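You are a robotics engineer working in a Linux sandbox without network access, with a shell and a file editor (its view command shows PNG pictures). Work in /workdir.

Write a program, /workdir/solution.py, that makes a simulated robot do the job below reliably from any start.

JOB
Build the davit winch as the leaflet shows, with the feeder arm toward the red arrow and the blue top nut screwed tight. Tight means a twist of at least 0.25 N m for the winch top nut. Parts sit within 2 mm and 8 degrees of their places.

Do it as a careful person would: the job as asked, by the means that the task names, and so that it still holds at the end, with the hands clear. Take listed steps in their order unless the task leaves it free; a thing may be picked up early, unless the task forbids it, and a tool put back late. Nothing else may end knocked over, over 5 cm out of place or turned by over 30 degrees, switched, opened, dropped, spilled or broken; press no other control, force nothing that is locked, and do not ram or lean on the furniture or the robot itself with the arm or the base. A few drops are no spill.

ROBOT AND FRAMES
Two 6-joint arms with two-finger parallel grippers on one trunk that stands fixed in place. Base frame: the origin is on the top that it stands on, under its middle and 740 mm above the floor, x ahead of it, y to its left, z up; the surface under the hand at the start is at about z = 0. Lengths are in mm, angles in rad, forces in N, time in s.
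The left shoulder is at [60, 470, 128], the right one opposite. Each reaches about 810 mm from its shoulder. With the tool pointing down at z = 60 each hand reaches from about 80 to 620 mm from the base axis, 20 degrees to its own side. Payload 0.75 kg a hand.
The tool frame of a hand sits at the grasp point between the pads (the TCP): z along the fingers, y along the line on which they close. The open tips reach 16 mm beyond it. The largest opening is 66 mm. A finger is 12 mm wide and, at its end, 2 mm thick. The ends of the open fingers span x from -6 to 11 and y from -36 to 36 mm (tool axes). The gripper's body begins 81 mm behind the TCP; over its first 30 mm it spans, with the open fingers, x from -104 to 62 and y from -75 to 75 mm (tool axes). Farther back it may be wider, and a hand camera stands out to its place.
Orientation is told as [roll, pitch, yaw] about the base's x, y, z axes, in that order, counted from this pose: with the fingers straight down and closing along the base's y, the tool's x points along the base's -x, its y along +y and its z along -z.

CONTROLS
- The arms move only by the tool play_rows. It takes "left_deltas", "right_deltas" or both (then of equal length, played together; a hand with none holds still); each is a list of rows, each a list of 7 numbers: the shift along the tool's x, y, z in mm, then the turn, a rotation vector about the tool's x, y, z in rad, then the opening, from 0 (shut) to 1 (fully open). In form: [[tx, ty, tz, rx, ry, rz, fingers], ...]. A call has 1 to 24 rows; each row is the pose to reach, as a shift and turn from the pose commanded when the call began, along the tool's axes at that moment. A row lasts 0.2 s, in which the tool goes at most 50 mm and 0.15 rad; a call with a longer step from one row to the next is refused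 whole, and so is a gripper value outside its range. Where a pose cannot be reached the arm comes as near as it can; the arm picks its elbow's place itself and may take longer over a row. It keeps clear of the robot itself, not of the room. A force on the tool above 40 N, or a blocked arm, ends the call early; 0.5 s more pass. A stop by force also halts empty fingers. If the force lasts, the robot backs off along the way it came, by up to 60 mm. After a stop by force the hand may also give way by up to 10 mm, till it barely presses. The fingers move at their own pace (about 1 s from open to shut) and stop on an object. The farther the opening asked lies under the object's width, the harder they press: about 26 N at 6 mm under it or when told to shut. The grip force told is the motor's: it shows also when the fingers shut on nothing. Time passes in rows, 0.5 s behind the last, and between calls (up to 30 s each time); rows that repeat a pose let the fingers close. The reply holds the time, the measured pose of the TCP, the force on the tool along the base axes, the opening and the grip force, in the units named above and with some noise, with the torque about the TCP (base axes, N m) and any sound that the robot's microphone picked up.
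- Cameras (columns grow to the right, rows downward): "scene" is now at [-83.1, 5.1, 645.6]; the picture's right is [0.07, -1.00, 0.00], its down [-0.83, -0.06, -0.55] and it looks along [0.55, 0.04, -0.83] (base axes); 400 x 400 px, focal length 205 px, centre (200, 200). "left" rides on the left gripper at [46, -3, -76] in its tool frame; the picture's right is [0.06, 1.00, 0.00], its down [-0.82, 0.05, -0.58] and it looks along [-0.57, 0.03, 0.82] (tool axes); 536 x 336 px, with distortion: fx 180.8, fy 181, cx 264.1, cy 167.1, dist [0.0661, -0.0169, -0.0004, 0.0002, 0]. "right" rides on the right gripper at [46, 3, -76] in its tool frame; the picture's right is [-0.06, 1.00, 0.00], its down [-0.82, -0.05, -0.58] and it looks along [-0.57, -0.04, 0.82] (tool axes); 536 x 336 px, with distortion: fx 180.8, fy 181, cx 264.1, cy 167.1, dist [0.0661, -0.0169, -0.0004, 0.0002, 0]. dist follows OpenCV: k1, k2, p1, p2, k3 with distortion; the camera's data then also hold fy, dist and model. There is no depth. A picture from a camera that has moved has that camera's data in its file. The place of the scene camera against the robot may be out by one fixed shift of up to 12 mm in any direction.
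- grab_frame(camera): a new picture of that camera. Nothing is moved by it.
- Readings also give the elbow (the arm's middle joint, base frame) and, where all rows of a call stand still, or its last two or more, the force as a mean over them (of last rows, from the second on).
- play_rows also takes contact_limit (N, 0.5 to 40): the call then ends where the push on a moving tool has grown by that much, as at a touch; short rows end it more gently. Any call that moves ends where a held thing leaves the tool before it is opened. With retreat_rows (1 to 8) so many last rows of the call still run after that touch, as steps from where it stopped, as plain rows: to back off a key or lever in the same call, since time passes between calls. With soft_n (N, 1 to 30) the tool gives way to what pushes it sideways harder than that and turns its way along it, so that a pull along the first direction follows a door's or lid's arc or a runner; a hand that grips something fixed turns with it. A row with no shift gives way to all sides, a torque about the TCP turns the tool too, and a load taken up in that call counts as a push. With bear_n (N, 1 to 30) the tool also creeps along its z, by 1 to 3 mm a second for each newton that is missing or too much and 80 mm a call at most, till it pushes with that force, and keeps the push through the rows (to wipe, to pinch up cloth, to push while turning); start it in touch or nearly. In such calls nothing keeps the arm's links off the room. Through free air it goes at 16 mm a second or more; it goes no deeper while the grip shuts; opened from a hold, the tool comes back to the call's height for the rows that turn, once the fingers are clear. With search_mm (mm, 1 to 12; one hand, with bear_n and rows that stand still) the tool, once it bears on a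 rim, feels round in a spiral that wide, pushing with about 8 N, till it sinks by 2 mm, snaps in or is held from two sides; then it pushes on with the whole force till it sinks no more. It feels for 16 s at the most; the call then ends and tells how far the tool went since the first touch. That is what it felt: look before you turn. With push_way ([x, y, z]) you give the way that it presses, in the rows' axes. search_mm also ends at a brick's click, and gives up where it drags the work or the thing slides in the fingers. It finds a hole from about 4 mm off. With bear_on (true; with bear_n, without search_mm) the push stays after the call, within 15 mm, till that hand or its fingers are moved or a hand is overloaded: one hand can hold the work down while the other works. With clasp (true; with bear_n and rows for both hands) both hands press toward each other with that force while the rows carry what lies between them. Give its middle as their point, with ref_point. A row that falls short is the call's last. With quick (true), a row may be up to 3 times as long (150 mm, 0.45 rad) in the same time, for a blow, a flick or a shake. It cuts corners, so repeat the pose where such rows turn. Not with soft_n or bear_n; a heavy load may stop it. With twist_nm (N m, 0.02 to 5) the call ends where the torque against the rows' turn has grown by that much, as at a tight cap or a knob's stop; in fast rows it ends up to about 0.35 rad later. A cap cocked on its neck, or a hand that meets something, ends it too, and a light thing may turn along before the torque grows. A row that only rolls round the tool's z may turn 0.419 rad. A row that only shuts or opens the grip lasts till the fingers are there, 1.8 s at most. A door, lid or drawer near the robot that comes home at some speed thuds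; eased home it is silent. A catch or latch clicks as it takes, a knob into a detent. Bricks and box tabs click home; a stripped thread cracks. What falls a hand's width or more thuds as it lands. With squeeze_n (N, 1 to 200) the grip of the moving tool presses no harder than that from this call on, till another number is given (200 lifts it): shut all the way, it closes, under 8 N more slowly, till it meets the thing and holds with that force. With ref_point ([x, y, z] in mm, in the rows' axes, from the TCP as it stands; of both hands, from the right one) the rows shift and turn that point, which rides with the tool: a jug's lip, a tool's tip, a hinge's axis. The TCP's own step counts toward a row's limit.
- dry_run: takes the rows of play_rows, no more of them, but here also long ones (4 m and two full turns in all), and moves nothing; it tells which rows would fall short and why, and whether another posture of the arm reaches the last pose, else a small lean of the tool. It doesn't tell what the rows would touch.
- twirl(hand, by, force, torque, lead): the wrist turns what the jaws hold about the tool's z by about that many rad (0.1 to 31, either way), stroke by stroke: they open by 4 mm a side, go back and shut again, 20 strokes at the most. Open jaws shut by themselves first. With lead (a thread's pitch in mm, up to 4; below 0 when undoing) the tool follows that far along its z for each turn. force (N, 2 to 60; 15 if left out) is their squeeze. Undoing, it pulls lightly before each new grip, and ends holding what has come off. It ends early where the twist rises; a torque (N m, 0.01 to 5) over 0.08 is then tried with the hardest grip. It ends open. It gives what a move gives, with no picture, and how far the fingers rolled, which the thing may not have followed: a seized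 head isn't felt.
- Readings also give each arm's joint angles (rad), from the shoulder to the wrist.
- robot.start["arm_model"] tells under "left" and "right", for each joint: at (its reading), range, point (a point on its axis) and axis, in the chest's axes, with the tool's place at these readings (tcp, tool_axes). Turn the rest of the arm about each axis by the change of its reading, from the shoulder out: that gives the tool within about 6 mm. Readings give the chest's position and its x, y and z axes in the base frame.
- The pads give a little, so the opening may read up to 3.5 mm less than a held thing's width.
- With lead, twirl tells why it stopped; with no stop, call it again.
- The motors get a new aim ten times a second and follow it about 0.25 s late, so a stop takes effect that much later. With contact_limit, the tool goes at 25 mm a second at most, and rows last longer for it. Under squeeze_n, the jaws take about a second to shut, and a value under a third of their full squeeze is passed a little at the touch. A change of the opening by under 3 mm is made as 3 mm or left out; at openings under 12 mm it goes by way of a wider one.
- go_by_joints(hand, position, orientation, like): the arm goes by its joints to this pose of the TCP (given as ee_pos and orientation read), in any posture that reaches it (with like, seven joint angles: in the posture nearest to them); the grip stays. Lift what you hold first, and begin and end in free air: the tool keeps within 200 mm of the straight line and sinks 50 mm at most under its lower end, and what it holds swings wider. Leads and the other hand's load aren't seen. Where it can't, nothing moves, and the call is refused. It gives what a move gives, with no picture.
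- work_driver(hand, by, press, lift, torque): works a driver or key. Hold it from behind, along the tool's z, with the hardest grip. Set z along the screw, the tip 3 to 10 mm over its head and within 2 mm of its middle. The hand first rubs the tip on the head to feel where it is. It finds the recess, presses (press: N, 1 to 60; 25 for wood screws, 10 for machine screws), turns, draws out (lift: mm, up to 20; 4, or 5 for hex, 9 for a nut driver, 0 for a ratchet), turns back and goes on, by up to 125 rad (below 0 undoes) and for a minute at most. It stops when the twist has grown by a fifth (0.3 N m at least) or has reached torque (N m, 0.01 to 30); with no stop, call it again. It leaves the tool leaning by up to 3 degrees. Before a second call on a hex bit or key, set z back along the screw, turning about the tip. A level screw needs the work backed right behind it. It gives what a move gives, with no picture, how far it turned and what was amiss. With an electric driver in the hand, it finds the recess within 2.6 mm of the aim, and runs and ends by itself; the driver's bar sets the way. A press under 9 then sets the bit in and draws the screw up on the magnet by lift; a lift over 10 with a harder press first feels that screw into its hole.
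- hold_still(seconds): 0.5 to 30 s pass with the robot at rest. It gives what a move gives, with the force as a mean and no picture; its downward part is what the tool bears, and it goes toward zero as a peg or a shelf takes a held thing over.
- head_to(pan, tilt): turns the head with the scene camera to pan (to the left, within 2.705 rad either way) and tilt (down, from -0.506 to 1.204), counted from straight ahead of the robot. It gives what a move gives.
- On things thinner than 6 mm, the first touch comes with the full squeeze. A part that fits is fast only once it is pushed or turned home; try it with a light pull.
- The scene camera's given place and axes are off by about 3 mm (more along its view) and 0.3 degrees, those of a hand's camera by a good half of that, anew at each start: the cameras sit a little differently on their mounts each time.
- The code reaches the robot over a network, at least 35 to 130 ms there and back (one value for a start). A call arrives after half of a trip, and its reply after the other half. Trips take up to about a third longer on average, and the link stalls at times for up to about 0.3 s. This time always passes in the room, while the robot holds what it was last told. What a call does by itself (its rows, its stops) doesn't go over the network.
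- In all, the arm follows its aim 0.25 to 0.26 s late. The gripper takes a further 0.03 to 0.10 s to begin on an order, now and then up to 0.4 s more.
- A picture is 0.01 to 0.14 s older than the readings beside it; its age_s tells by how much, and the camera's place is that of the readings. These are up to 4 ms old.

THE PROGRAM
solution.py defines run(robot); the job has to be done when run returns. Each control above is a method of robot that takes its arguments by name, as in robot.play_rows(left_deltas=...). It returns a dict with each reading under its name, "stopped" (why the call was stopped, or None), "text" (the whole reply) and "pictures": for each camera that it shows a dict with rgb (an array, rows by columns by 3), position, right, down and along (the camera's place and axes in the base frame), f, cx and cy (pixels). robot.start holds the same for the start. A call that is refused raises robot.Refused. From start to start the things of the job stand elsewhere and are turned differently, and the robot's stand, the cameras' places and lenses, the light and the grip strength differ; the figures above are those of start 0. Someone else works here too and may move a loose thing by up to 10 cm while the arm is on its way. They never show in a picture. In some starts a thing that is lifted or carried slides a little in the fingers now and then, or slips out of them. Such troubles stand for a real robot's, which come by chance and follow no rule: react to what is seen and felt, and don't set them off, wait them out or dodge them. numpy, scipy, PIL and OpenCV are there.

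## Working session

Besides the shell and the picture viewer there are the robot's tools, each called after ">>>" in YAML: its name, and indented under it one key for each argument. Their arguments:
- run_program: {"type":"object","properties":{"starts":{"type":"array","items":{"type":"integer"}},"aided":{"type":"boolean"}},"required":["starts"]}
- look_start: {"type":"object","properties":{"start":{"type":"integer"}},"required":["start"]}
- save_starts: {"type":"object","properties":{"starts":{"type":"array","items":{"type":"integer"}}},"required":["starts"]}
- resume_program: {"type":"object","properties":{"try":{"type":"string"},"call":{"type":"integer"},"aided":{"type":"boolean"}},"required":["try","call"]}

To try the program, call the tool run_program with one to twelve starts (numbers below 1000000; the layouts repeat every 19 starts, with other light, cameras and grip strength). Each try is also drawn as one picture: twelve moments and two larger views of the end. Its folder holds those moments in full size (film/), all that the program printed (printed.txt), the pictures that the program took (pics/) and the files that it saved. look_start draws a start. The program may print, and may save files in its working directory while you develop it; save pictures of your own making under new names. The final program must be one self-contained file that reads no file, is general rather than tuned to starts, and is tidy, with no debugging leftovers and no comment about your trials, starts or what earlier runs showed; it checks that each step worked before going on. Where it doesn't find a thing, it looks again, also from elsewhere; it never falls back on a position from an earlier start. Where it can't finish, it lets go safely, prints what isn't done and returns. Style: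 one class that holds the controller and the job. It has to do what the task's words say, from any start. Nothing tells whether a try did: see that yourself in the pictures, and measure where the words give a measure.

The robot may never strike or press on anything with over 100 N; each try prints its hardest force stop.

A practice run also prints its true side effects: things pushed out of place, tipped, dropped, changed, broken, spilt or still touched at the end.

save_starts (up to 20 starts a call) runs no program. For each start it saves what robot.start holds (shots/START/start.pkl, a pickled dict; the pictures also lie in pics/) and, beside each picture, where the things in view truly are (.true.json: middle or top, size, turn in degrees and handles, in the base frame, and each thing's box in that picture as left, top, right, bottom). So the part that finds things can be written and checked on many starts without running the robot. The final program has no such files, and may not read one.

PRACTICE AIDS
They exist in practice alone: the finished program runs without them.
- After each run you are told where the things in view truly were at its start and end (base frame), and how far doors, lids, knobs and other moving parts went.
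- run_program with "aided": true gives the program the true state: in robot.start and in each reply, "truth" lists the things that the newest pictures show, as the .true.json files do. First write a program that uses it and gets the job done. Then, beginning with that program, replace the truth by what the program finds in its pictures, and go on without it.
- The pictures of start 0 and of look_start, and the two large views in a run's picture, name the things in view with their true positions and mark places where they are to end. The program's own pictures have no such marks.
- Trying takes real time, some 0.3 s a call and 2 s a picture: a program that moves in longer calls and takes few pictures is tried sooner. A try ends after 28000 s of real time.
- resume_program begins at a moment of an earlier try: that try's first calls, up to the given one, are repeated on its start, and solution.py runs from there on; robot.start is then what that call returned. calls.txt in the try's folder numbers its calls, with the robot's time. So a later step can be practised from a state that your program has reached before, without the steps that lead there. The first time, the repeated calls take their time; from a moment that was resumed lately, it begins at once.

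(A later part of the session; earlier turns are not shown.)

View /tmp/m.png

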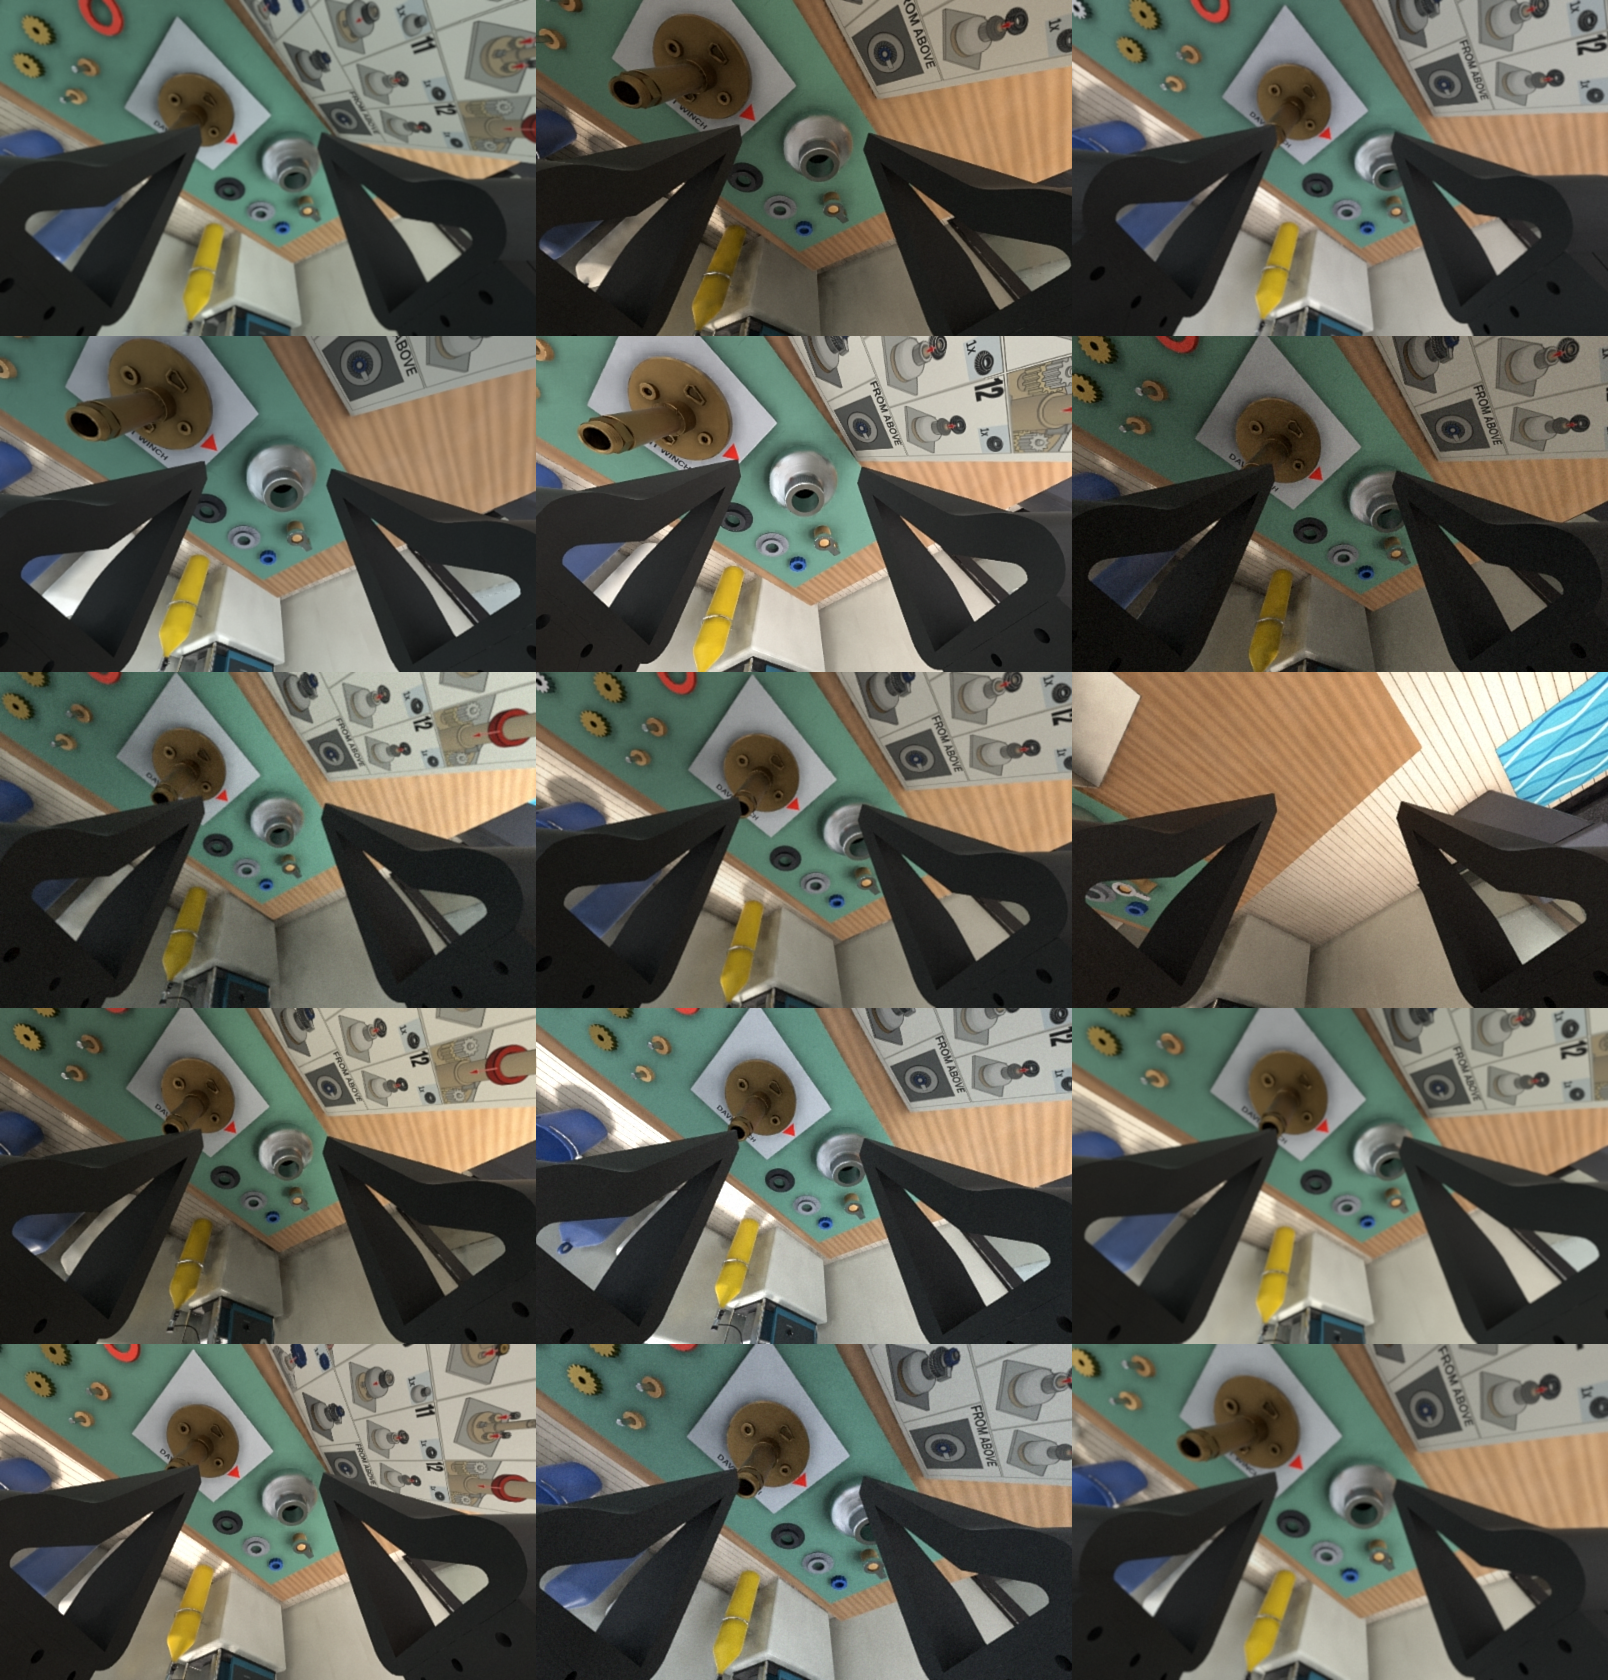

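```bash
mkdir -p /workdir/dev && cd /workdir && cat > dev/base0.py <<'EOF'
import numpy as np, cv2, math, os, pickle
from scipy.spatial.transform import Rotation as Rot
R0=np.diag([-1.,1.,-1.])
def rpy(r,p,y): return Rot.from_euler('xyz',[r,p,y]).as_matrix()@R0
class B:
    def __init__(s,robot):
        s.r=robot; s.last=robot.start
        s.cmd={h:s.pose(h) for h in('left','right')}
        s.g={h:min(1,s.last[h+'_finger_gap']/66) for h in('left','right')}
        s.log=[]
    def pose(s,h):
        return np.array(s.last[h+'_ee_pos'],float), rpy(*s.last[h+'_orientation'])
    def keep(s,rep):
        s.last=rep; return rep
    def move(s,h,p,R=None,g=None,v=40,w=0.13,hold=0,**kw):
        p0,Rc=s.cmd[h]
        if R is None:R=Rc
        if g is None:g=s.g[h]
        p=np.array(p,float)
        d=Rc.T@(p-p0); rv=Rot.from_matrix(Rc.T@R).as_rotvec()
        n=max(1,int(math.ceil(max(np.linalg.norm(d)/v,np.linalg.norm(rv)/w))))
        if n+hold>24:
            s.move(h,(p+p0)/2,Rc@Rot.from_rotvec(rv/2).as_matrix(),g,v,w,**kw)
            return s.move(h,p,R,g,v,w,hold,**kw)
        rows=[list(map(float,[*(d*k/n),*(rv*k/n),g])) for k in list(range(1,n+1))+[n]*hold]
        rep=s.keep(s.r.play_rows(**{h+'_deltas':rows},**kw))
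        s.cmd[h]=(p,R); s.g[h]=g
        if rep['stopped']:
            print('STOP',rep['stopped']); s.cmd[h]=s.pose(h)
        return rep
    def pic(s,c):
        return s.r.grab_frame(camera=c)['pictures'][c]
EOF
cat dev/base0.py > solution.py; cat >> solution.py <<'EOF'
def run(robot):
    b=B(robot)
    print(os.getcwd(), os.listdir('.'))
    rep=b.move('left',[450,450,350],rpy(0,0,0))
    print(rep['text']); print(rep.keys(), rep['pictures'].keys())
    b.move('right',[350,-100,330],rpy(0,0,1.2))
    b.pic('scene')
    yaw=np.radians(136)
    u=np.array([np.cos(np.radians(46)),np.sin(np.radians(46)),0]); n=np.array([u[1],-u[0],0])
    c=np.array([160,233,0.])
    def look(a,dist,z,down):
        # camera position and its look-down angle
        R=Rot.from_euler('z',yaw).as_matrix()@rpy(0,-np.radians(55-down),0)
        cam=c+u*a+n*dist+[0,0,z]
        p=cam-R@np.array([46,3,-76.])
        rep=b.move('right',p,R,hold=2)
        print(np.round(p),rep['right_ee_pos'],rep['right_orientation'],rep['right_joint angles'],rep['text'][-200:])
        b.pic('right')
    look(0,260,300,35)
    look(0,230,260,35)
    for a in (120,0,-120):
        look(a,150,290,30)
    for a in (-120,0,120):
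        look(a,170,230,35)
EOF
```

```text
(no output)
```

>>> run_program:
  starts: [9]
  aided: true

```text
start 9: the program ran to its end; ended at 17 s after 19 calls; force stops 0; side effects: none; picture: runs/003_start9/film.png
truly, at the start (base frame, mm): gear axle middle [339.0, -120.0, 25.0], turned 45.0 degrees; large winch gear middle [297.0, -163.0, 14.0], turned 45.0 degrees; small winch gear middle [251.0, -209.0, 14.0], turned 45.0 degrees; gear axle middle [297.0, -78.0, 25.0], turned 45.0 degrees; large winch gear middle [255.0, -120.0, 14.0], turned 45.0 degrees; thrust ring middle [233.0, -28.0, 13.0], turned 45.0 degrees; roller bearing middle [177.0, -85.0, 17.0], turned 45.0 degrees; bearing spacer middle [124.0, -138.0, 14.0], turned 45.0 degrees; roller bearing middle [124.0, -32.0, 17.0], turned 45.0 degrees; winch drum middle [453.0, 240.0, 49.0], turned 45.0 degrees; black tailing jaw middle [544.0, 106.0, 16.0], turned 45.0 degrees; grey tailing jaw middle [619.0, 180.0, 16.0], turned 45.0 degrees; line feeder arm middle [590.0, 300.0, 30.0], turned 45.0 degrees; winch spindle middle [182.0, 30.0, 58.0], turned 45.0 degrees; winch top nut middle [679.0, 240.0, 16.0], turned 45.0 degrees; winch leaflet middle [160.0, 233.0, 133.0], turned 46.0 degrees
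truly, at the end (base frame, mm): gear axle middle [339.0, -120.0, 25.0], turned 45.0 degrees; large winch gear middle [297.0, -163.0, 14.0], turned 45.0 degrees; gear axle middle [297.0, -78.0, 25.0], turned 45.0 degrees; large winch gear middle [255.0, -120.0, 14.0], turned 45.0 degrees; thrust ring middle [233.0, -28.0, 13.0], turned 45.0 degrees; roller bearing middle [177.0, -85.0, 17.0], turned 45.0 degrees; bearing spacer middle [124.0, -138.0, 14.0], turned 45.0 degrees; roller bearing middle [124.0, -32.0, 17.0], turned 45.0 degrees; winch drum middle [453.0, 240.0, 49.0], turned 45.0 degrees; black tailing jaw middle [544.0, 106.0, 16.0], turned 45.0 degrees; grey tailing jaw middle [619.0, 180.0, 16.0], turned 45.0 degrees; line feeder arm middle [590.0, 300.0, 30.0], turned 45.0 degrees; winch spindle middle [182.0, 30.0, 58.0], turned 45.0 degrees; winch top nut middle [679.0, 240.0, 16.0], turned 45.0 degrees; winch pedestal middle [357.0, 74.0, 85.0], turned 45.0 degrees; winch kit board middle [375.0, 57.0, 22.0], turned 45.0 degrees
t_keys([])
[299. 103. 244.] [343.1, -82.7, 306.9] [0.017, -0.04, 1.159] [0.929, 0.677, 0.0, 0.241, 0.031, 2.189, -0.213] ad)
right joints allow a turn about the tool's z of: [3.142, -2.793]
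chest position: [-0.1, -0.1, 127.9]
chest axes: [[1.0, 0.0, 0.0], [0.0, 1.0, 0.0], [0.0, 0.0, 1.0]]
head pan, tilt: [-0.056, 0.969]
[278. 123. 204.] [351.4, -64.9, 249.8] [0.026, -0.021, 1.159] [0.935, 0.583, 0.0, 0.635, 0.033, 1.909, -0.215] .0]
right joints allow a turn about the tool's z of: [3.142, -2.793]
chest position: [-0.1, -0.1, 127.9]
chest axes: [[1.0, 0.0, 0.0], [0.0, 1.0, 0.0], [0.0, 0.0, 1.0]]
head pan, tilt: [-0.056, 0.969]
[300. 269. 241.] [375.5, -61.3, 260.8] [0.017, -0.055, 1.162] [0.901, 0.77, 0.0, 0.244, 0.037, 2.077, -0.244] ad)
right joints allow a turn about the tool's z of: [3.316, -2.793]
chest position: [-0.1, -0.1, 127.9]
chest axes: [[1.0, 0.0, 0.0], [0.0, 1.0, 0.0], [0.0, 0.0, 1.0]]
head pan, tilt: [-0.056, 0.969]
[217. 182. 241.] [264.6, -10.9, 250.0] [0.016, -0.037, 1.174] [1.145, 0.578, 0.0, 0.642, 0.017, 1.887, -0.026] .0]
right joints allow a turn about the tool's z of: [2.967, -2.967]
chest position: [-0.1, -0.1, 127.9]
chest axes: [[1.0, 0.0, 0.0], [0.0, 1.0, 0.0], [0.0, 0.0, 1.0]]
head pan, tilt: [-0.056, 0.969]
[134.  96. 241.] [150.8, 34.6, 261.3] [0.011, -0.056, 1.176] [1.393, 0.674, 0.0, 0.431, -0.002, 1.981, 0.215] .0]
right joints allow a turn about the tool's z of: [2.793, -3.142]
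chest position: [-0.1, -0.1, 127.9]
chest axes: [[1.0, 0.0, 0.0], [0.0, 1.0, 0.0], [0.0, 0.0, 1.0]]
head pan, tilt: [-0.056, 0.969]
[151.  79. 174.] [135.4, -7.1, 200.6] [0.005, 0.044, 1.167] [1.403, 0.426, 0.0, 1.066, 0.016, 1.691, 0.236] .0]
right joints allow a turn about the tool's z of: [2.793, -3.142]
chest position: [-0.1, -0.1, 127.9]
chest axes: [[1.0, 0.0, 0.0], [0.0, 1.0, 0.0], [0.0, 0.0, 1.0]]
head pan, tilt: [-0.056, 0.969]
[235. 165. 174.] [248.2, -54.5, 202.6] [0.016, 0.045, 1.161] [1.138, 0.377, 0.0, 1.138, 0.016, 1.672, -0.021] .9]
right joints allow a turn about the tool's z of: [2.967, -2.967]
chest position: [-0.1, -0.1, 127.9]
chest axes: [[1.0, 0.0, 0.0], [0.0, 1.0, 0.0], [0.0, 0.0, 1.0]]
head pan, tilt: [-0.056, 0.969]
[318. 251. 174.] [352.9, -102.7, 208.2] [0.021, 0.028, 1.162] [0.892, 0.426, 0.0, 1.042, 0.012, 1.709, -0.269] .8]
right joints allow a turn about the tool's z of: [3.316, -2.793]
chest position: [-0.1, -0.1, 127.9]
chest axes: [[1.0, 0.0, 0.0], [0.0, 1.0, 0.0], [0.0, 0.0, 1.0]]
head pan, tilt: [-0.056, 0.969]
```

```bash
cd /workdir/runs/003_start9; ls . pics; head -60 printed.txt; cat calls.txt
```

```text
.:
calls.txt
film
film.png
pics
printed.txt
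solution.py

pics:
000_left.json
000_left.png
000_right.json
000_right.png
000_scene.json
000_scene.png
003_scene.json
003_scene.png
005_right.json
005_right.png
007_right.json
007_right.png
009_right.json
009_right.png
012_right.json
012_right.png
014_right.json
014_right.png
016_right.json
016_right.png
019_right.json
019_right.png
021_right.json
021_right.png
/workdir/runs/003_start9 ['.link', 'solution.py', 'printed.txt', 'pics']
t: 2.2
left_ee_pos: [449.9, 450.5, 348.0]
left_orientation: [-0.009, 0.01, -0.002]
left_force: [-13.1, 1.0, -11.4]
left_ft_torque: [0.06, -0.21, 0.07]
left_finger_gap: 65.9
left_grasp_force: 0.1
left_joint angles: [0.045, 0.236, 0.0, 0.841, 0.01, 2.075, 0.049]
left_elbow: [188.0, 463.9, 406.0]
right_ee_pos: [329.4, -126.6, 232.2]
right_orientation: [-0.008, 0.01, 0.0]
right_force: [-1.5, -1.8, -0.8]
right_ft_torque: [0.02, -0.17, -0.04]
right_finger_gap: 65.9
right_grasp_force: 0.0
right_joint angles: [0.904, 0.283, 0.0, 1.18, 0.003, 1.693, 0.904]
right_elbow: [146.9, -358.8, 400.0]
left joints allow a turn about the tool's z of: [2.967, -2.967]
chest position: [-0.1, -0.1, 127.9]
chest axes: [[1.0, 0.0, 0.0], [0.0, 1.0, 0.0], [0.0, 0.0, 1.0]]
head pan, tilt: [-0.056, 0.969]
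dict_keys(['stopped', 'text', 't', 'left_ee_pos', 'left_orientation', 'left_force', 'left_ft_torque', 'left_finger_gap', 'left_grasp_force', 'left_joint angles', 'left_elbow', 'right_ee_pos', 'right_orientation', 'right_force', 'right_ft_torque', 'right_finger_gap', 'right_grasp_force', 'right_joint angles', 'right_elbow', "left joints allow a turn about the tool's z of", 'chest position', 'chest axes', 'head pan, tilt', 'truth', 'pictures']) dict_keys([])
[299. 103. 244.] [343.1, -82.7, 306.9] [0.017, -0.04, 1.159] [0.929, 0.677, 0.0, 0.241, 0.031, 2.189, -0.213] ad)
right joints allow a turn about the tool's z of: [3.142, -2.793]
chest position: [-0.1, -0.1, 127.9]
chest axes: [[1.0, 0.0, 0.0], [0.0, 1.0, 0.0], [0.0, 0.0, 1.0]]
head pan, tilt: [-0.056, 0.969]
[278. 123. 204.] [351.4, -64.9, 249.8] [0.026, -0.021, 1.159] [0.935, 0.583, 0.0, 0.635, 0.033, 1.909, -0.215] .0]
right joints allow a turn about the tool's z of: [3.142, -2.793]
chest position: [-0.1, -0.1, 127.9]
chest axes: [[1.0, 0.0, 0.0], [0.0, 1.0, 0.0], [0.0, 0.0, 1.0]]
head pan, tilt: [-0.056, 0.969]
[300. 269. 241.] [375.5, -61.3, 260.8] [0.017, -0.055, 1.162] [0.901, 0.77, 0.0, 0.244, 0.037, 2.077, -0.244] ad)
right joints allow a turn about the tool's z of: [3.316, -2.793]
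chest position: [-0.1, -0.1, 127.9]
chest axes: [[1.0, 0.0, 0.0], [0.0, 1.0, 0.0], [0.0, 0.0, 1.0]]
head pan, tilt: [-0.056, 0.969]
[217. 182. 241.] [264.6, -10.9, 250.0] [0.016, -0.037, 1.174] [1.145, 0.578, 0.0, 0.642, 0.017, 1.887, -0.026] .0]
right joints allow a turn about the tool's z of: [2.967, -2.967]
chest position: [-0.1, -0.1, 127.9]
chest axes: [[1.0, 0.0, 0.0], [0.0, 1.0, 0.0], [0.0, 0.0, 1.0]]
head pan, tilt: [-0.056, 0.969]
[134.  96. 241.] [150.8, 34.6, 261.3] [0.011, -0.056, 1.176] [1.393, 0.674, 0.0, 0.431, -0.002, 1.981, 0.215] .0]
right joints allow a turn about the tool's z of: [2.793, -3.142]
chest position: [-0.1, -0.1, 127.9]
chest axes: [[1.0, 0.0, 0.0], [0.0, 1.0, 0.0], [0.0, 0.0, 1.0]]
head pan, tilt: [-0.056, 0.969]
[151.  79. 174.] [135.4, -7.1, 200.6] [0.005, 0.044, 1.167] [1.403, 0.426, 0.0, 1.066, 0.016, 1.691, 0.236] .0]
right joints allow a turn about the tool's z of: [2.793, -3.142]
chest position: [-0.1, -0.1, 127.9]
chest axes: [[1.0, 0.0, 0.0], [0.0, 1.0, 0.0], [0.0, 0.0, 1.0]]
head pan, tilt: [-0.056, 0.969]
[235. 165. 174.] [248.2, -54.5, 202.6] [0.016, 0.045, 1.161] [1.138, 0.377, 0.0, 1.138, 0.016, 1.672, -0.021] .9]
right joints allow a turn about the tool's z of: [2.967, -2.967]
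chest position: [-0.1, -0.1, 127.9]
chest axes: [[1.0, 0.0, 0.0], [0.0, 1.0, 0.0], [0.0, 0.0, 1.0]]
head pan, tilt: [-0.056, 0.969]
[318. 251. 174.] [352.9, -102.7, 208.2] [0.021, 0.028, 1.162] [0.892, 0.426, 0.0, 1.042, 0.012, 1.709, -0.269] .8]
right joints allow a turn about the tool's z of: [3.316, -2.793]
1 2.2 s play_rows
2 4.6 s play_rows
3 4.8 s grab_frame
4 5.8 s play_rows
5 5.9 s grab_frame
6 7.3 s play_rows
7 7.5 s grab_frame
8 8.4 s play_rows
9 8.6 s grab_frame
10 10.2 s play_rows
11 10.3 s grab_frame
12 12.0 s play_rows
13 12.1 s grab_frame
14 13.6 s play_rows
15 13.7 s grab_frame
16 15.3 s play_rows
17 15.4 s grab_frame
18 17.1 s play_rows
19 17.2 s grab_frame
```

View /workdir/runs/003_start9/film.png

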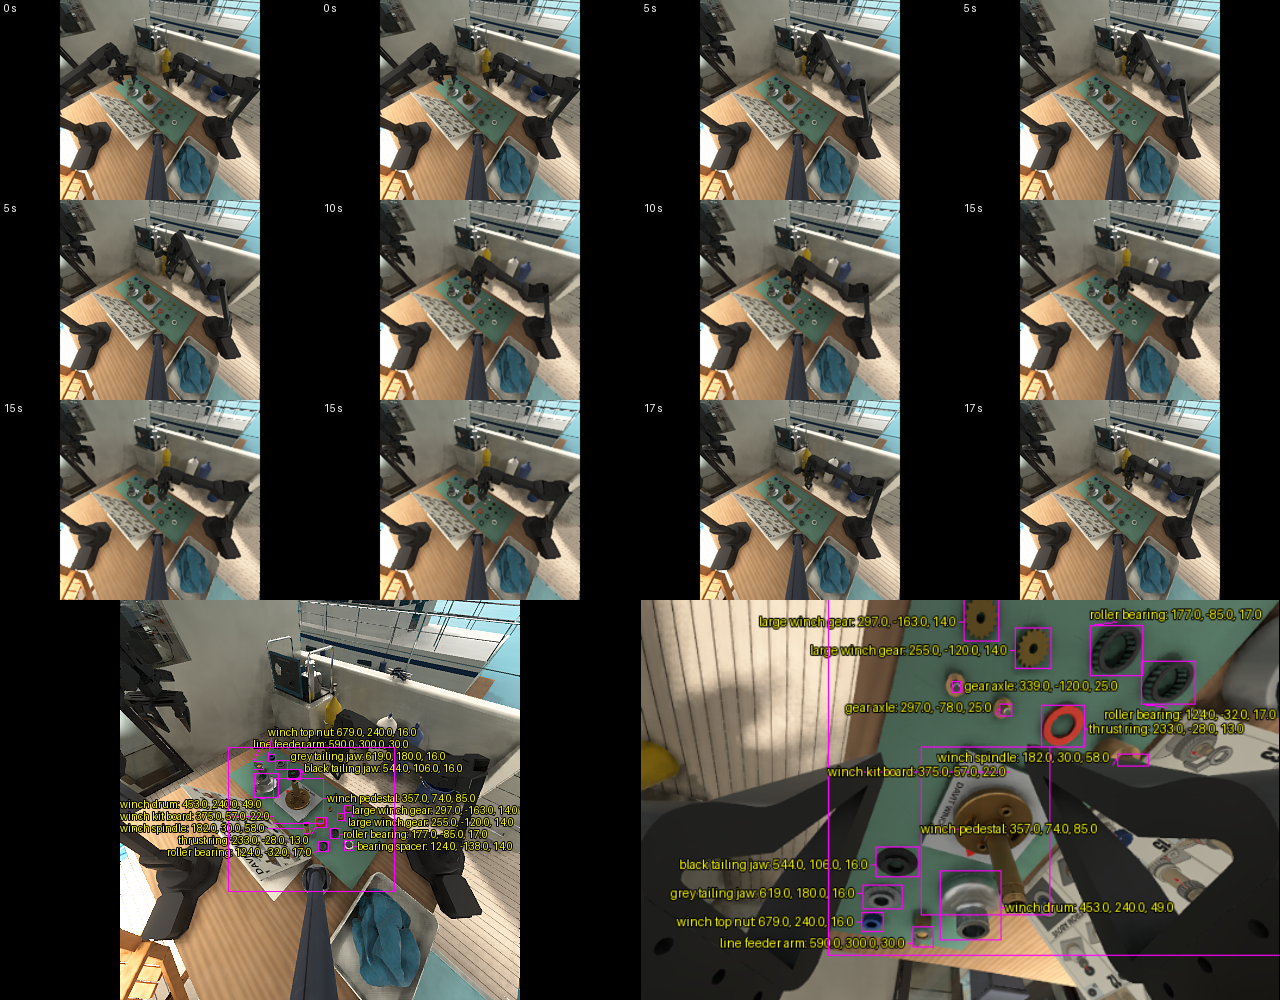

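```bash
cd /workdir && cat > dev/kin.py <<'EOF'
import numpy as np, math
from scipy.spatial.transform import Rotation as Rot
R0=np.diag([-1.,1.,-1.])
def rpy(r,p,y): return Rot.from_euler('xyz',[r,p,y]).as_matrix()@R0
def rotv(v): return Rot.from_rotvec(v).as_matrix()
class Arm:
    def __init__(s,m,chest=(0,0,128.)):
        idx=[0,1,3,4,5,6]
        s.at=np.array(m['at'])[idx]; s.rng=np.array(m['range'])[idx]
        s.pt=np.array(m['point'])[idx]+chest; s.ax=np.array(m['axis'])[idx]
        s.ax/=np.linalg.norm(s.ax,axis=1)[:,None]
        s.tcp=np.array(m['tcp'])+chest; U,_,V=np.linalg.svd(np.array(m['tool_axes']).T); s.R=U@V
    def fk(s,q,full=False):
        R=np.eye(3); t=np.zeros(3); P=[];A=[]
        for i in range(6):
            P.append(R@s.pt[i]+t); A.append(R@s.ax[i])
            Ri=rotv(s.ax[i]*(q[i]-s.at[i])); t=t+R@(s.pt[i]-Ri@s.pt[i]); R=R@Ri
        p=R@s.tcp+t
        if full: return p,R@s.R,np.array(P),np.array(A)
        return p,R@s.R
    def ik(s,p,R,q0=None):
        q=np.array(s.at if q0 is None else q0,float)
        for _ in range(60):
            pp,RR,P,A=s.fk(q,True)
            e=np.r_[p-pp,200*Rot.from_matrix(R@RR.T).as_rotvec()]
            if np.linalg.norm(e)<0.05: break
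            J=np.vstack([np.cross(A,pp-P).T,200*A.T])
            dq=np.linalg.solve(J.T@J+30*np.eye(6),J.T@e)
            dq*=min(1,0.3/np.abs(dq).max())
            q=np.clip(q+dq,s.rng[:,0],s.rng[:,1])
        return q,np.linalg.norm(e)
EOF
cat > /tmp/t.py <<'EOF'
import sys; sys.path.insert(0,'/workdir/dev')
from kin import *
import pickle
np.set_printoptions(precision=2,suppress=True)
d=pickle.load(open('/workdir/shots/9/start.pkl','rb'))
A=Arm(d['arm_model']['right'])
u=np.array([np.cos(np.radians(46)),np.sin(np.radians(46)),0]); n=np.array([u[1],-u[0],0]); c=np.array([160,233,0.])
def look(a,dist,z,down,yaw=136):
    R=Rot.from_euler('z',np.radians(yaw)).as_matrix()@rpy(0,-np.radians(55-down),0)
    cam=c+u*a+n*dist+[0,0,z]
    p=cam-R@np.array([46,3,-76.])
    print((a,dist,z,down,yaw),cam,p,*A.ik(p,R))
for yaw in(136,110):
 for down in (35,15):
  for a in (-120,0,120):
    look(a,150,260,down,yaw); look(a,190,160,down,yaw)
EOF
python3 /tmp/t.py
```

```text
(-120, 150, 260, 35, 136) [184.54  42.48 260.  ] [136.83  92.72 204.32] [ 1.33  0.7   0.62  0.3   1.64 -1.  ] 0.0039405219143158286
(-120, 190, 160, 35, 136) [213.32  14.69 160.  ] [165.61  64.94 104.32] [ 1.26  0.59  1.16  0.33  1.25 -1.19] 0.00031935737861752577
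(0, 150, 260, 35, 136) [267.9 128.8 260. ] [220.19 179.04 204.32] [ 1.24  1.06  0.03  0.29  1.85 -1.03] 80.18668320110223
(0, 190, 160, 35, 136) [296.67 101.01 160.  ] [248.97 151.26 104.32] [ 1.18  1.2   0.03  0.31  1.75 -1.11] 35.78210372658424
(120, 150, 260, 35, 136) [351.26 215.12 260.  ] [303.55 265.36 204.32] [ 1.16  1.05  0.15  0.27  1.68 -1.06] 170.2107479398898
(120, 190, 160, 35, 136) [380.03 187.34 160.  ] [332.33 237.58 104.32] [ 1.12  1.05  0.41  0.28  1.51 -1.2 ] 135.58172084422182
(-120, 150, 260, 15, 136) [184.54  42.48 260.  ] [126.14 103.05 231.35] [ 1.25  0.57  0.89  0.63  1.38 -1.14] 0.004341725828289271
(-120, 190, 160, 15, 136) [213.32  14.69 160.  ] [154.91  75.27 131.35] [ 1.18  0.53  1.29  0.72  1.14 -1.44] 0.00036648063699403155
(0, 150, 260, 15, 136) [267.9 128.8 260. ] [209.5  189.37 231.35] [ 1.17  0.86  0.44  0.6   1.51 -1.12] 59.723066361764275
(0, 190, 160, 15, 136) [296.67 101.01 160.  ] [238.27 161.59 131.35] [ 1.11  1.02  0.4   0.65  1.48 -1.24] 19.67005823187857
(120, 150, 260, 15, 136) [351.26 215.12 260.  ] [292.85 275.69 231.35] [ 1.11  0.95  0.36  0.55  1.49 -1.11] 159.9545749015619
(120, 190, 160, 15, 136) [380.03 187.34 160.  ] [321.63 247.91 131.35] [ 1.06  1.18  0.15  0.58  1.5  -1.21] 121.92816556022309
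(-120, 150, 260, 35, 110) [184.54  42.48 260.  ] [163.69 108.55 204.32] [ 1.33  0.7   0.63  0.19  1.52 -0.57] 0.016795570235453146
(-120, 190, 160, 35, 110) [213.32  14.69 160.  ] [192.46  80.77 104.32] [ 1.26  0.59  1.16  0.23  1.12 -0.73] 0.00862363367406457
(0, 150, 260, 35, 110) [267.9 128.8 260. ] [247.05 194.87 204.32] [ 1.23  0.91  0.33  0.19  1.59 -0.65] 79.48101953338445
(0, 190, 160, 35, 110) [296.67 101.01 160.  ] [275.82 167.09 104.32] [ 1.18  1.15  0.13  0.22  1.59 -0.71] 36.544489664867676
(120, 150, 260, 35, 110) [351.26 215.12 260.  ] [330.4  281.19 204.32] [ 1.16  1.11  0.03  0.18  1.67 -0.61] 177.52046387940797
(120, 190, 160, 35, 110) [380.03 187.34 160.  ] [359.18 253.41 104.32] [ 1.12  1.18  0.14  0.21  1.49 -0.75] 135.29970257199494
(-120, 150, 260, 15, 110) [184.54  42.48 260.  ] [158.6  122.53 231.35] [ 1.28  0.49  1.02  0.45  1.09 -0.74] 0.03883924765148918
(-120, 190, 160, 15, 110) [213.32  14.69 160.  ] [187.37  94.74 131.35] [ 1.2   0.47  1.39  0.61  0.82 -1.04] 0.019590746435695087
(0, 150, 260, 15, 110) [267.9 128.8 260. ] [241.96 208.85 231.35] [ 1.19  1.05  0.03  0.42  1.48 -0.63] 46.83664656393649
(0, 190, 160, 15, 110) [296.67 101.01 160.  ] [270.73 181.06 131.35] [ 1.12  1.06  0.3   0.5   1.28 -0.82] 2.8480012972541613
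(120, 150, 260, 15, 110) [351.26 215.12 260.  ] [325.32 295.17 231.35] [ 1.12  1.1   0.06  0.39  1.41 -0.66] 145.663122402586
(120, 190, 160, 15, 110) [380.03 187.34 160.  ] [354.09 267.38 131.35] [ 1.07  1.07  0.37  0.46  1.18 -0.85] 108.11781635564628
```

```bash
cd /workdir && cat > /tmp/t.py <<'EOF'
import sys; sys.path.insert(0,'/workdir/dev')
from kin import *
import pickle
np.set_printoptions(precision=2,suppress=True)
d=pickle.load(open('/workdir/shots/9/start.pkl','rb'))
A=Arm(d['arm_model']['left'])
u=np.array([np.cos(np.radians(46)),np.sin(np.radians(46)),0]); n=np.array([u[1],-u[0],0]); c=np.array([160,233,0.])
def look(a,dist,z,down,yaw=136):
    R=Rot.from_euler('z',np.radians(yaw)).as_matrix()@rpy(0,-np.radians(55-down),0)
    cam=c+u*a+n*dist+[0,0,z]
    p=cam-R@np.array([46,3,-76.])
    q,e=A.ik(p,R,[0.8,0.5,1.2,0,1.9,2.8])
    print((a,dist,z,down,yaw),cam,p,q,round(e),A.fk(q,True)[2][[2,4]].ravel())
for yaw in(110,90):
 for down in (35,20):
  for a in (-120,0,120):
    look(a,150,240,down,yaw); look(a,170,150,down,yaw)
EOF
python3 /tmp/t.py
```

```text
(-120, 150, 240, 35, 110) [184.54  42.48 240.  ] [163.69 108.55 184.32] [1.28 0.3  1.36 0.02 1.83 3.05] 29 [101.51 330.87 397.23 187.02  44.38 372.01]
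(-120, 170, 150, 35, 110) [198.93  28.59 150.  ] [178.07  94.66  94.32] [1.26 0.42 1.47 0.01 1.6  3.05] 24 [114.26 301.31 377.33 201.41  30.49 282.01]
(0, 150, 240, 35, 110) [267.9 128.8 240. ] [247.05 194.87 184.32] [ 1.02  0.15  1.57 -0.07  1.76  2.93] 0 [113.96 382.94 416.22 270.34 130.72 372.  ]
(0, 170, 150, 35, 110) [282.29 114.91 150.  ] [261.43 180.98  94.32] [ 1.    0.29  1.68 -0.07  1.51  2.94] 0 [136.37 349.97 398.79 284.77 116.81 282.01]
(120, 150, 240, 35, 110) [351.26 215.12 240.  ] [330.4  281.19 184.32] [ 0.71  0.11  1.62 -0.17  1.72  2.63] 0 [129.29 410.32 419.89 353.74 217.05 372.01]
(120, 170, 150, 35, 110) [365.65 201.23 150.  ] [344.79 267.3   94.32] [ 0.71  0.25  1.73 -0.17  1.46  2.68] 0 [160.7  382.79 403.35 368.14 203.16 282.  ]
(-120, 150, 240, 20, 110) [184.54  42.48 240.  ] [159.56 119.88 204.13] [1.28 0.43 1.17 0.04 2.15 3.05] 30 [111.72 299.27 376.47 198.71  12.24 367.75]
(-120, 170, 150, 20, 110) [198.93  28.59 150.  ] [173.95 105.98 114.13] [1.26 0.54 1.29 0.02 1.92 3.05] 25 [123.52 274.28 354.32 213.1   -1.65 277.75]
(0, 150, 240, 20, 110) [267.9 128.8 240. ] [242.92 206.2  204.13] [ 1.03  0.26  1.43 -0.12  2.05  2.93] 0 [129.14 354.34 402.6  282.08  98.57 367.75]
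(0, 170, 150, 20, 110) [282.29 114.91 150.  ] [257.31 192.31 114.13] [ 1.02  0.4   1.53 -0.12  1.82  2.95] 0 [149.26 324.52 381.83 296.46  84.67 277.75]
(120, 150, 240, 20, 110) [351.26 215.12 240.  ] [326.28 292.52 204.13] [ 0.75  0.21  1.5  -0.29  1.97  2.63] 0 [148.19 387.67 409.08 365.45 184.89 367.75]
(120, 170, 150, 20, 110) [365.65 201.23 150.  ] [340.67 278.63 114.13] [ 0.75  0.35  1.6  -0.27  1.74  2.7 ] 0 [176.32 361.24 389.16 379.84 171.   277.75]
(-120, 150, 240, 35, 90) [184.54  42.48 240.  ] [187.54 111.7  184.32] [ 1.28  0.3   1.35 -0.1   1.82  2.84] 0 [101.87 329.91 396.68 187.53  43.42 372.01]
(-120, 170, 150, 35, 90) [198.93  28.59 150.  ] [201.93  97.81  94.32] [ 1.26  0.43  1.47 -0.1   1.58  2.85] 0 [114.59 300.51 376.71 201.91  29.52 282.01]
(0, 150, 240, 35, 90) [267.9 128.8 240. ] [270.9  198.02 184.32] [ 1.02  0.15  1.57 -0.18  1.72  2.59] 0 [114.51 382.03 415.84 270.9  129.75 372.01]
(0, 170, 150, 35, 90) [282.29 114.91 150.  ] [285.29 184.13  94.32] [ 1.    0.29  1.68 -0.19  1.47  2.62] 0 [136.82 349.21 398.32 285.28 115.85 282.  ]
(120, 150, 240, 35, 90) [351.26 215.12 240.  ] [354.26 284.34 184.32] [ 0.71  0.11  1.62 -0.26  1.64  2.29] 0 [129.98 409.6  419.58 354.28 216.07 372.01]
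(120, 170, 150, 35, 90) [365.65 201.23 150.  ] [368.65 270.45  94.32] [ 0.71  0.26  1.73 -0.26  1.4   2.36] 0 [161.25 382.14 402.94 368.68 202.2  282.02]
(-120, 150, 240, 20, 90) [184.54  42.48 240.  ] [187.54 123.75 204.13] [ 1.3   0.43  1.17 -0.18  2.13  2.82] 0 [107.52 298.26 376.62 187.53   9.22 367.75]
(-120, 170, 150, 20, 90) [198.93  28.59 150.  ] [201.93 109.86 114.13] [ 1.28  0.54  1.29 -0.17  1.9   2.84] 0 [118.83 273.19 354.65 201.91  -4.67 277.75]
(0, 150, 240, 20, 90) [267.9 128.8 240. ] [270.9  210.07 204.13] [ 1.06  0.25  1.44 -0.31  1.98  2.58] 0 [124.73 355.06 403.97 270.9   95.54 367.75]
(0, 170, 150, 20, 90) [282.29 114.91 150.  ] [285.29 196.18 114.13] [ 1.05  0.39  1.54 -0.3   1.75  2.64] 0 [144.38 324.52 383.5  285.28  81.65 277.75]
(120, 150, 240, 20, 90) [351.26 215.12 240.  ] [354.26 296.39 204.13] [ 0.77  0.19  1.53 -0.44  1.85  2.31] 0 [142.17 389.52 411.43 354.29 181.85 367.78]
(120, 170, 150, 20, 90) [365.65 201.23 150.  ] [368.65 282.5  114.13] [ 0.77  0.33  1.63 -0.42  1.63  2.42] 0 [170.37 361.99 392.04 368.67 167.98 277.76]
```

```bash
cd /workdir && cat dev/base0.py > solution.py; cat >> solution.py <<'EOF'
def run(robot):
    b=B(robot)
    b.move('right',[330,-350,230],rpy(0,0,0.3))
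    b.move('left',[320,170,270],rpy(0,0,0))
    b.move('left',[320,170,270],rpy(0,0,1.7))
    u=np.array([np.cos(np.radians(46)),np.sin(np.radians(46)),0]); n=np.array([u[1],-u[0],0])
    c=np.array([160,233,0.])
    def look(a,dist,z,down,yaw):
        R=Rot.from_euler('z',np.radians(yaw)).as_matrix()@rpy(0,-np.radians(55-down),0)
        cam=c+u*a+n*dist+[0,0,z]
        p=cam-R@np.array([46,3,-76.])
        rep=b.move('left',p,R,hold=2)
        print(np.round(p),rep['left_ee_pos'],rep['left_orientation'],rep['left_joint angles'],rep['text'][:80] if 'short' in rep['text'] else '')
        b.pic('left')
    look(0,170,270,35,110)
    for a,y in ((-130,92),(-40,105),(50,115),(140,125)):
        look(a,150,230,22,y)
    for a,y in ((140,125),(50,115),(-40,105),(-110,95)):
        look(a,165,165,22,y)
    for a,y in ((-40,105),(50,115),(140,125)):
        look(a,170,115,22,y)
EOF
```

```text
(no output)
```

>>> run_program:
  starts: [9]
  aided: true

```text
start 9: the program ran to its end; ended at 25 s after 27 calls; force stops 0; side effects: none; picture: runs/004_start9/film.png
truly, at the start (base frame, mm): gear axle middle [339.0, -120.0, 25.0], turned 45.0 degrees; large winch gear middle [297.0, -163.0, 14.0], turned 45.0 degrees; small winch gear middle [251.0, -209.0, 14.0], turned 45.0 degrees; gear axle middle [297.0, -78.0, 25.0], turned 45.0 degrees; large winch gear middle [255.0, -120.0, 14.0], turned 45.0 degrees; thrust ring middle [233.0, -28.0, 13.0], turned 45.0 degrees; roller bearing middle [177.0, -85.0, 17.0], turned 45.0 degrees; bearing spacer middle [124.0, -138.0, 14.0], turned 45.0 degrees; roller bearing middle [124.0, -32.0, 17.0], turned 45.0 degrees; winch drum middle [453.0, 240.0, 49.0], turned 45.0 degrees; black tailing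 jaw middle [544.0, 106.0, 16.0], turned 45.0 degrees; grey tailing jaw middle [619.0, 180.0, 16.0], turned 45.0 degrees; line feeder arm middle [590.0, 300.0, 30.0], turned 45.0 degrees; winch spindle middle [182.0, 30.0, 58.0], turned 45.0 degrees; winch top nut middle [679.0, 240.0, 16.0], turned 45.0 degrees; winch leaflet middle [160.0, 233.0, 133.0], turned 46.0 degrees
truly, at the end (base frame, mm): large winch gear middle [297.0, -163.0, 14.0], turned 45.0 degrees; small winch gear middle [251.0, -209.0, 14.0], turned 45.0 degrees; winch pawl middle [209.0, -251.0, 19.0], turned 45.0 degrees; gear axle middle [297.0, -78.0, 25.0], turned 45.0 degrees; large winch gear middle [255.0, -120.0, 14.0], turned 45.0 degrees; small winch gear middle [209.0, -166.0, 14.0], turned 45.0 degrees; thrust ring middle [233.0, -28.0, 13.0], turned 45.0 degrees; roller bearing middle [177.0, -85.0, 17.0], turned 45.0 degrees; bearing spacer middle [124.0, -138.0, 14.0], turned 45.0 degrees; roller bearing middle [124.0, -32.0, 17.0], turned 45.0 degrees; winch drum middle [453.0, 240.0, 49.0], turned 45.0 degrees; black tailing jaw middle [544.0, 106.0, 16.0], turned 45.0 degrees; grey tailing jaw middle [619.0, 180.0, 16.0], turned 45.0 degrees; winch spindle middle [182.0, 30.0, 58.0], turned 45.0 degrees; winch top nut middle [679.0, 240.0, 16.0], turned 45.0 degrees; winch leaflet middle [160.0, 233.0, 133.0], turned 46.0 degrees
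[261. 181. 214.] [263.4, 180.1, 219.1] [-0.004, -0.335, 1.916] [1.002, 0.199, 0.0, 1.381, -0.08, 1.887, 2.904] 
[178. 115. 191.] [177.3, 117.0, 191.4] [-0.003, -0.576, 1.604] [1.316, 0.424, 0.0, 1.206, -0.14, 2.07, 2.887] 
[222. 178. 191.] [223.7, 176.3, 186.7] [0.0, -0.594, 1.827] [1.124, 0.311, 0.0, 1.405, -0.117, 2.007, 2.934] 
[272. 239. 191.] [271.7, 236.9, 187.7] [0.005, -0.583, 2.004] [0.909, 0.229, 0.0, 1.518, -0.129, 1.963, 2.899] 
[322. 297. 191.] [321.5, 295.2, 187.6] [0.009, -0.581, 2.178] [0.681, 0.22, 0.0, 1.527, -0.155, 1.953, 2.845] 
[333. 286. 126.] [333.2, 286.6, 130.4] [-0.002, -0.562, 2.18] [0.681, 0.302, 0.0, 1.599, -0.152, 1.78, 2.869] 
[282. 228. 126.] [280.6, 231.2, 129.5] [0.0, -0.569, 2.005] [0.902, 0.3, 0.0, 1.607, -0.129, 1.787, 2.915] 
[233. 168. 126.] [230.8, 170.6, 127.3] [-0.007, -0.574, 1.831] [1.117, 0.37, 0.0, 1.508, -0.115, 1.824, 2.948] 
[198. 119. 126.] [196.1, 122.6, 126.5] [-0.009, -0.57, 1.667] [1.262, 0.463, 0.0, 1.363, -0.127, 1.873, 2.923] 
[237. 164.  76.] [236.7, 165.9, 74.1] [-0.005, -0.585, 1.833] [1.108, 0.464, 0.0, 1.55, -0.115, 1.7, 2.958] 
[286. 225.  76.] [286.9, 224.0, 72.0] [0.005, -0.585, 2.002] [0.901, 0.415, 0.0, 1.641, -0.126, 1.656, 2.929] 
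[336. 283.  76.] [337.3, 283.0, 71.8] [0.007, -0.586, 2.182] [0.681, 0.412, 0.0, 1.646, -0.147, 1.651, 2.896]
```

```bash
cd /workdir && cat > dev/mont.py <<'EOF'
import sys,glob
from PIL import Image, ImageDraw
# usage: mont.py out cols scale rot files...
out,cols,sc,rot=sys.argv[1],int(sys.argv[2]),float(sys.argv[3]),int(sys.argv[4])
ims=[]
for f in sys.argv[5:]:
    im=Image.open(f).convert('RGB').rotate(rot,expand=True)
    im=im.resize((int(im.width*sc),int(im.height*sc)),Image.LANCZOS)
    ImageDraw.Draw(im).text((3,3),f.split('/')[-1],fill=(255,255,0)); ims.append(im)
w=max(i.width for i in ims);h=max(i.height for i in ims)
W=Image.new('RGB',(w*cols,h*((len(ims)+cols-1)//cols)))
for i,im in enumerate(ims): W.paste(im,(i%cols*w,i//cols*h))
W.save(out)
EOF
ls runs/004_start9/pics/*left.png; python3 dev/mont.py /tmp/m.png 3 1 180 $(ls runs/004_start9/pics/*left.png | tail -12)
```

```text
runs/004_start9/pics/000_left.png
runs/004_start9/pics/006_left.png
runs/004_start9/pics/008_left.png
runs/004_start9/pics/011_left.png
runs/004_start9/pics/013_left.png
runs/004_start9/pics/015_left.png
runs/004_start9/pics/017_left.png
runs/004_start9/pics/020_left.png
runs/004_start9/pics/022_left.png
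runs/004_start9/pics/024_left.png
runs/004_start9/pics/026_left.png
runs/004_start9/pics/029_left.png
runs/004_start9/pics/031_left.png
```

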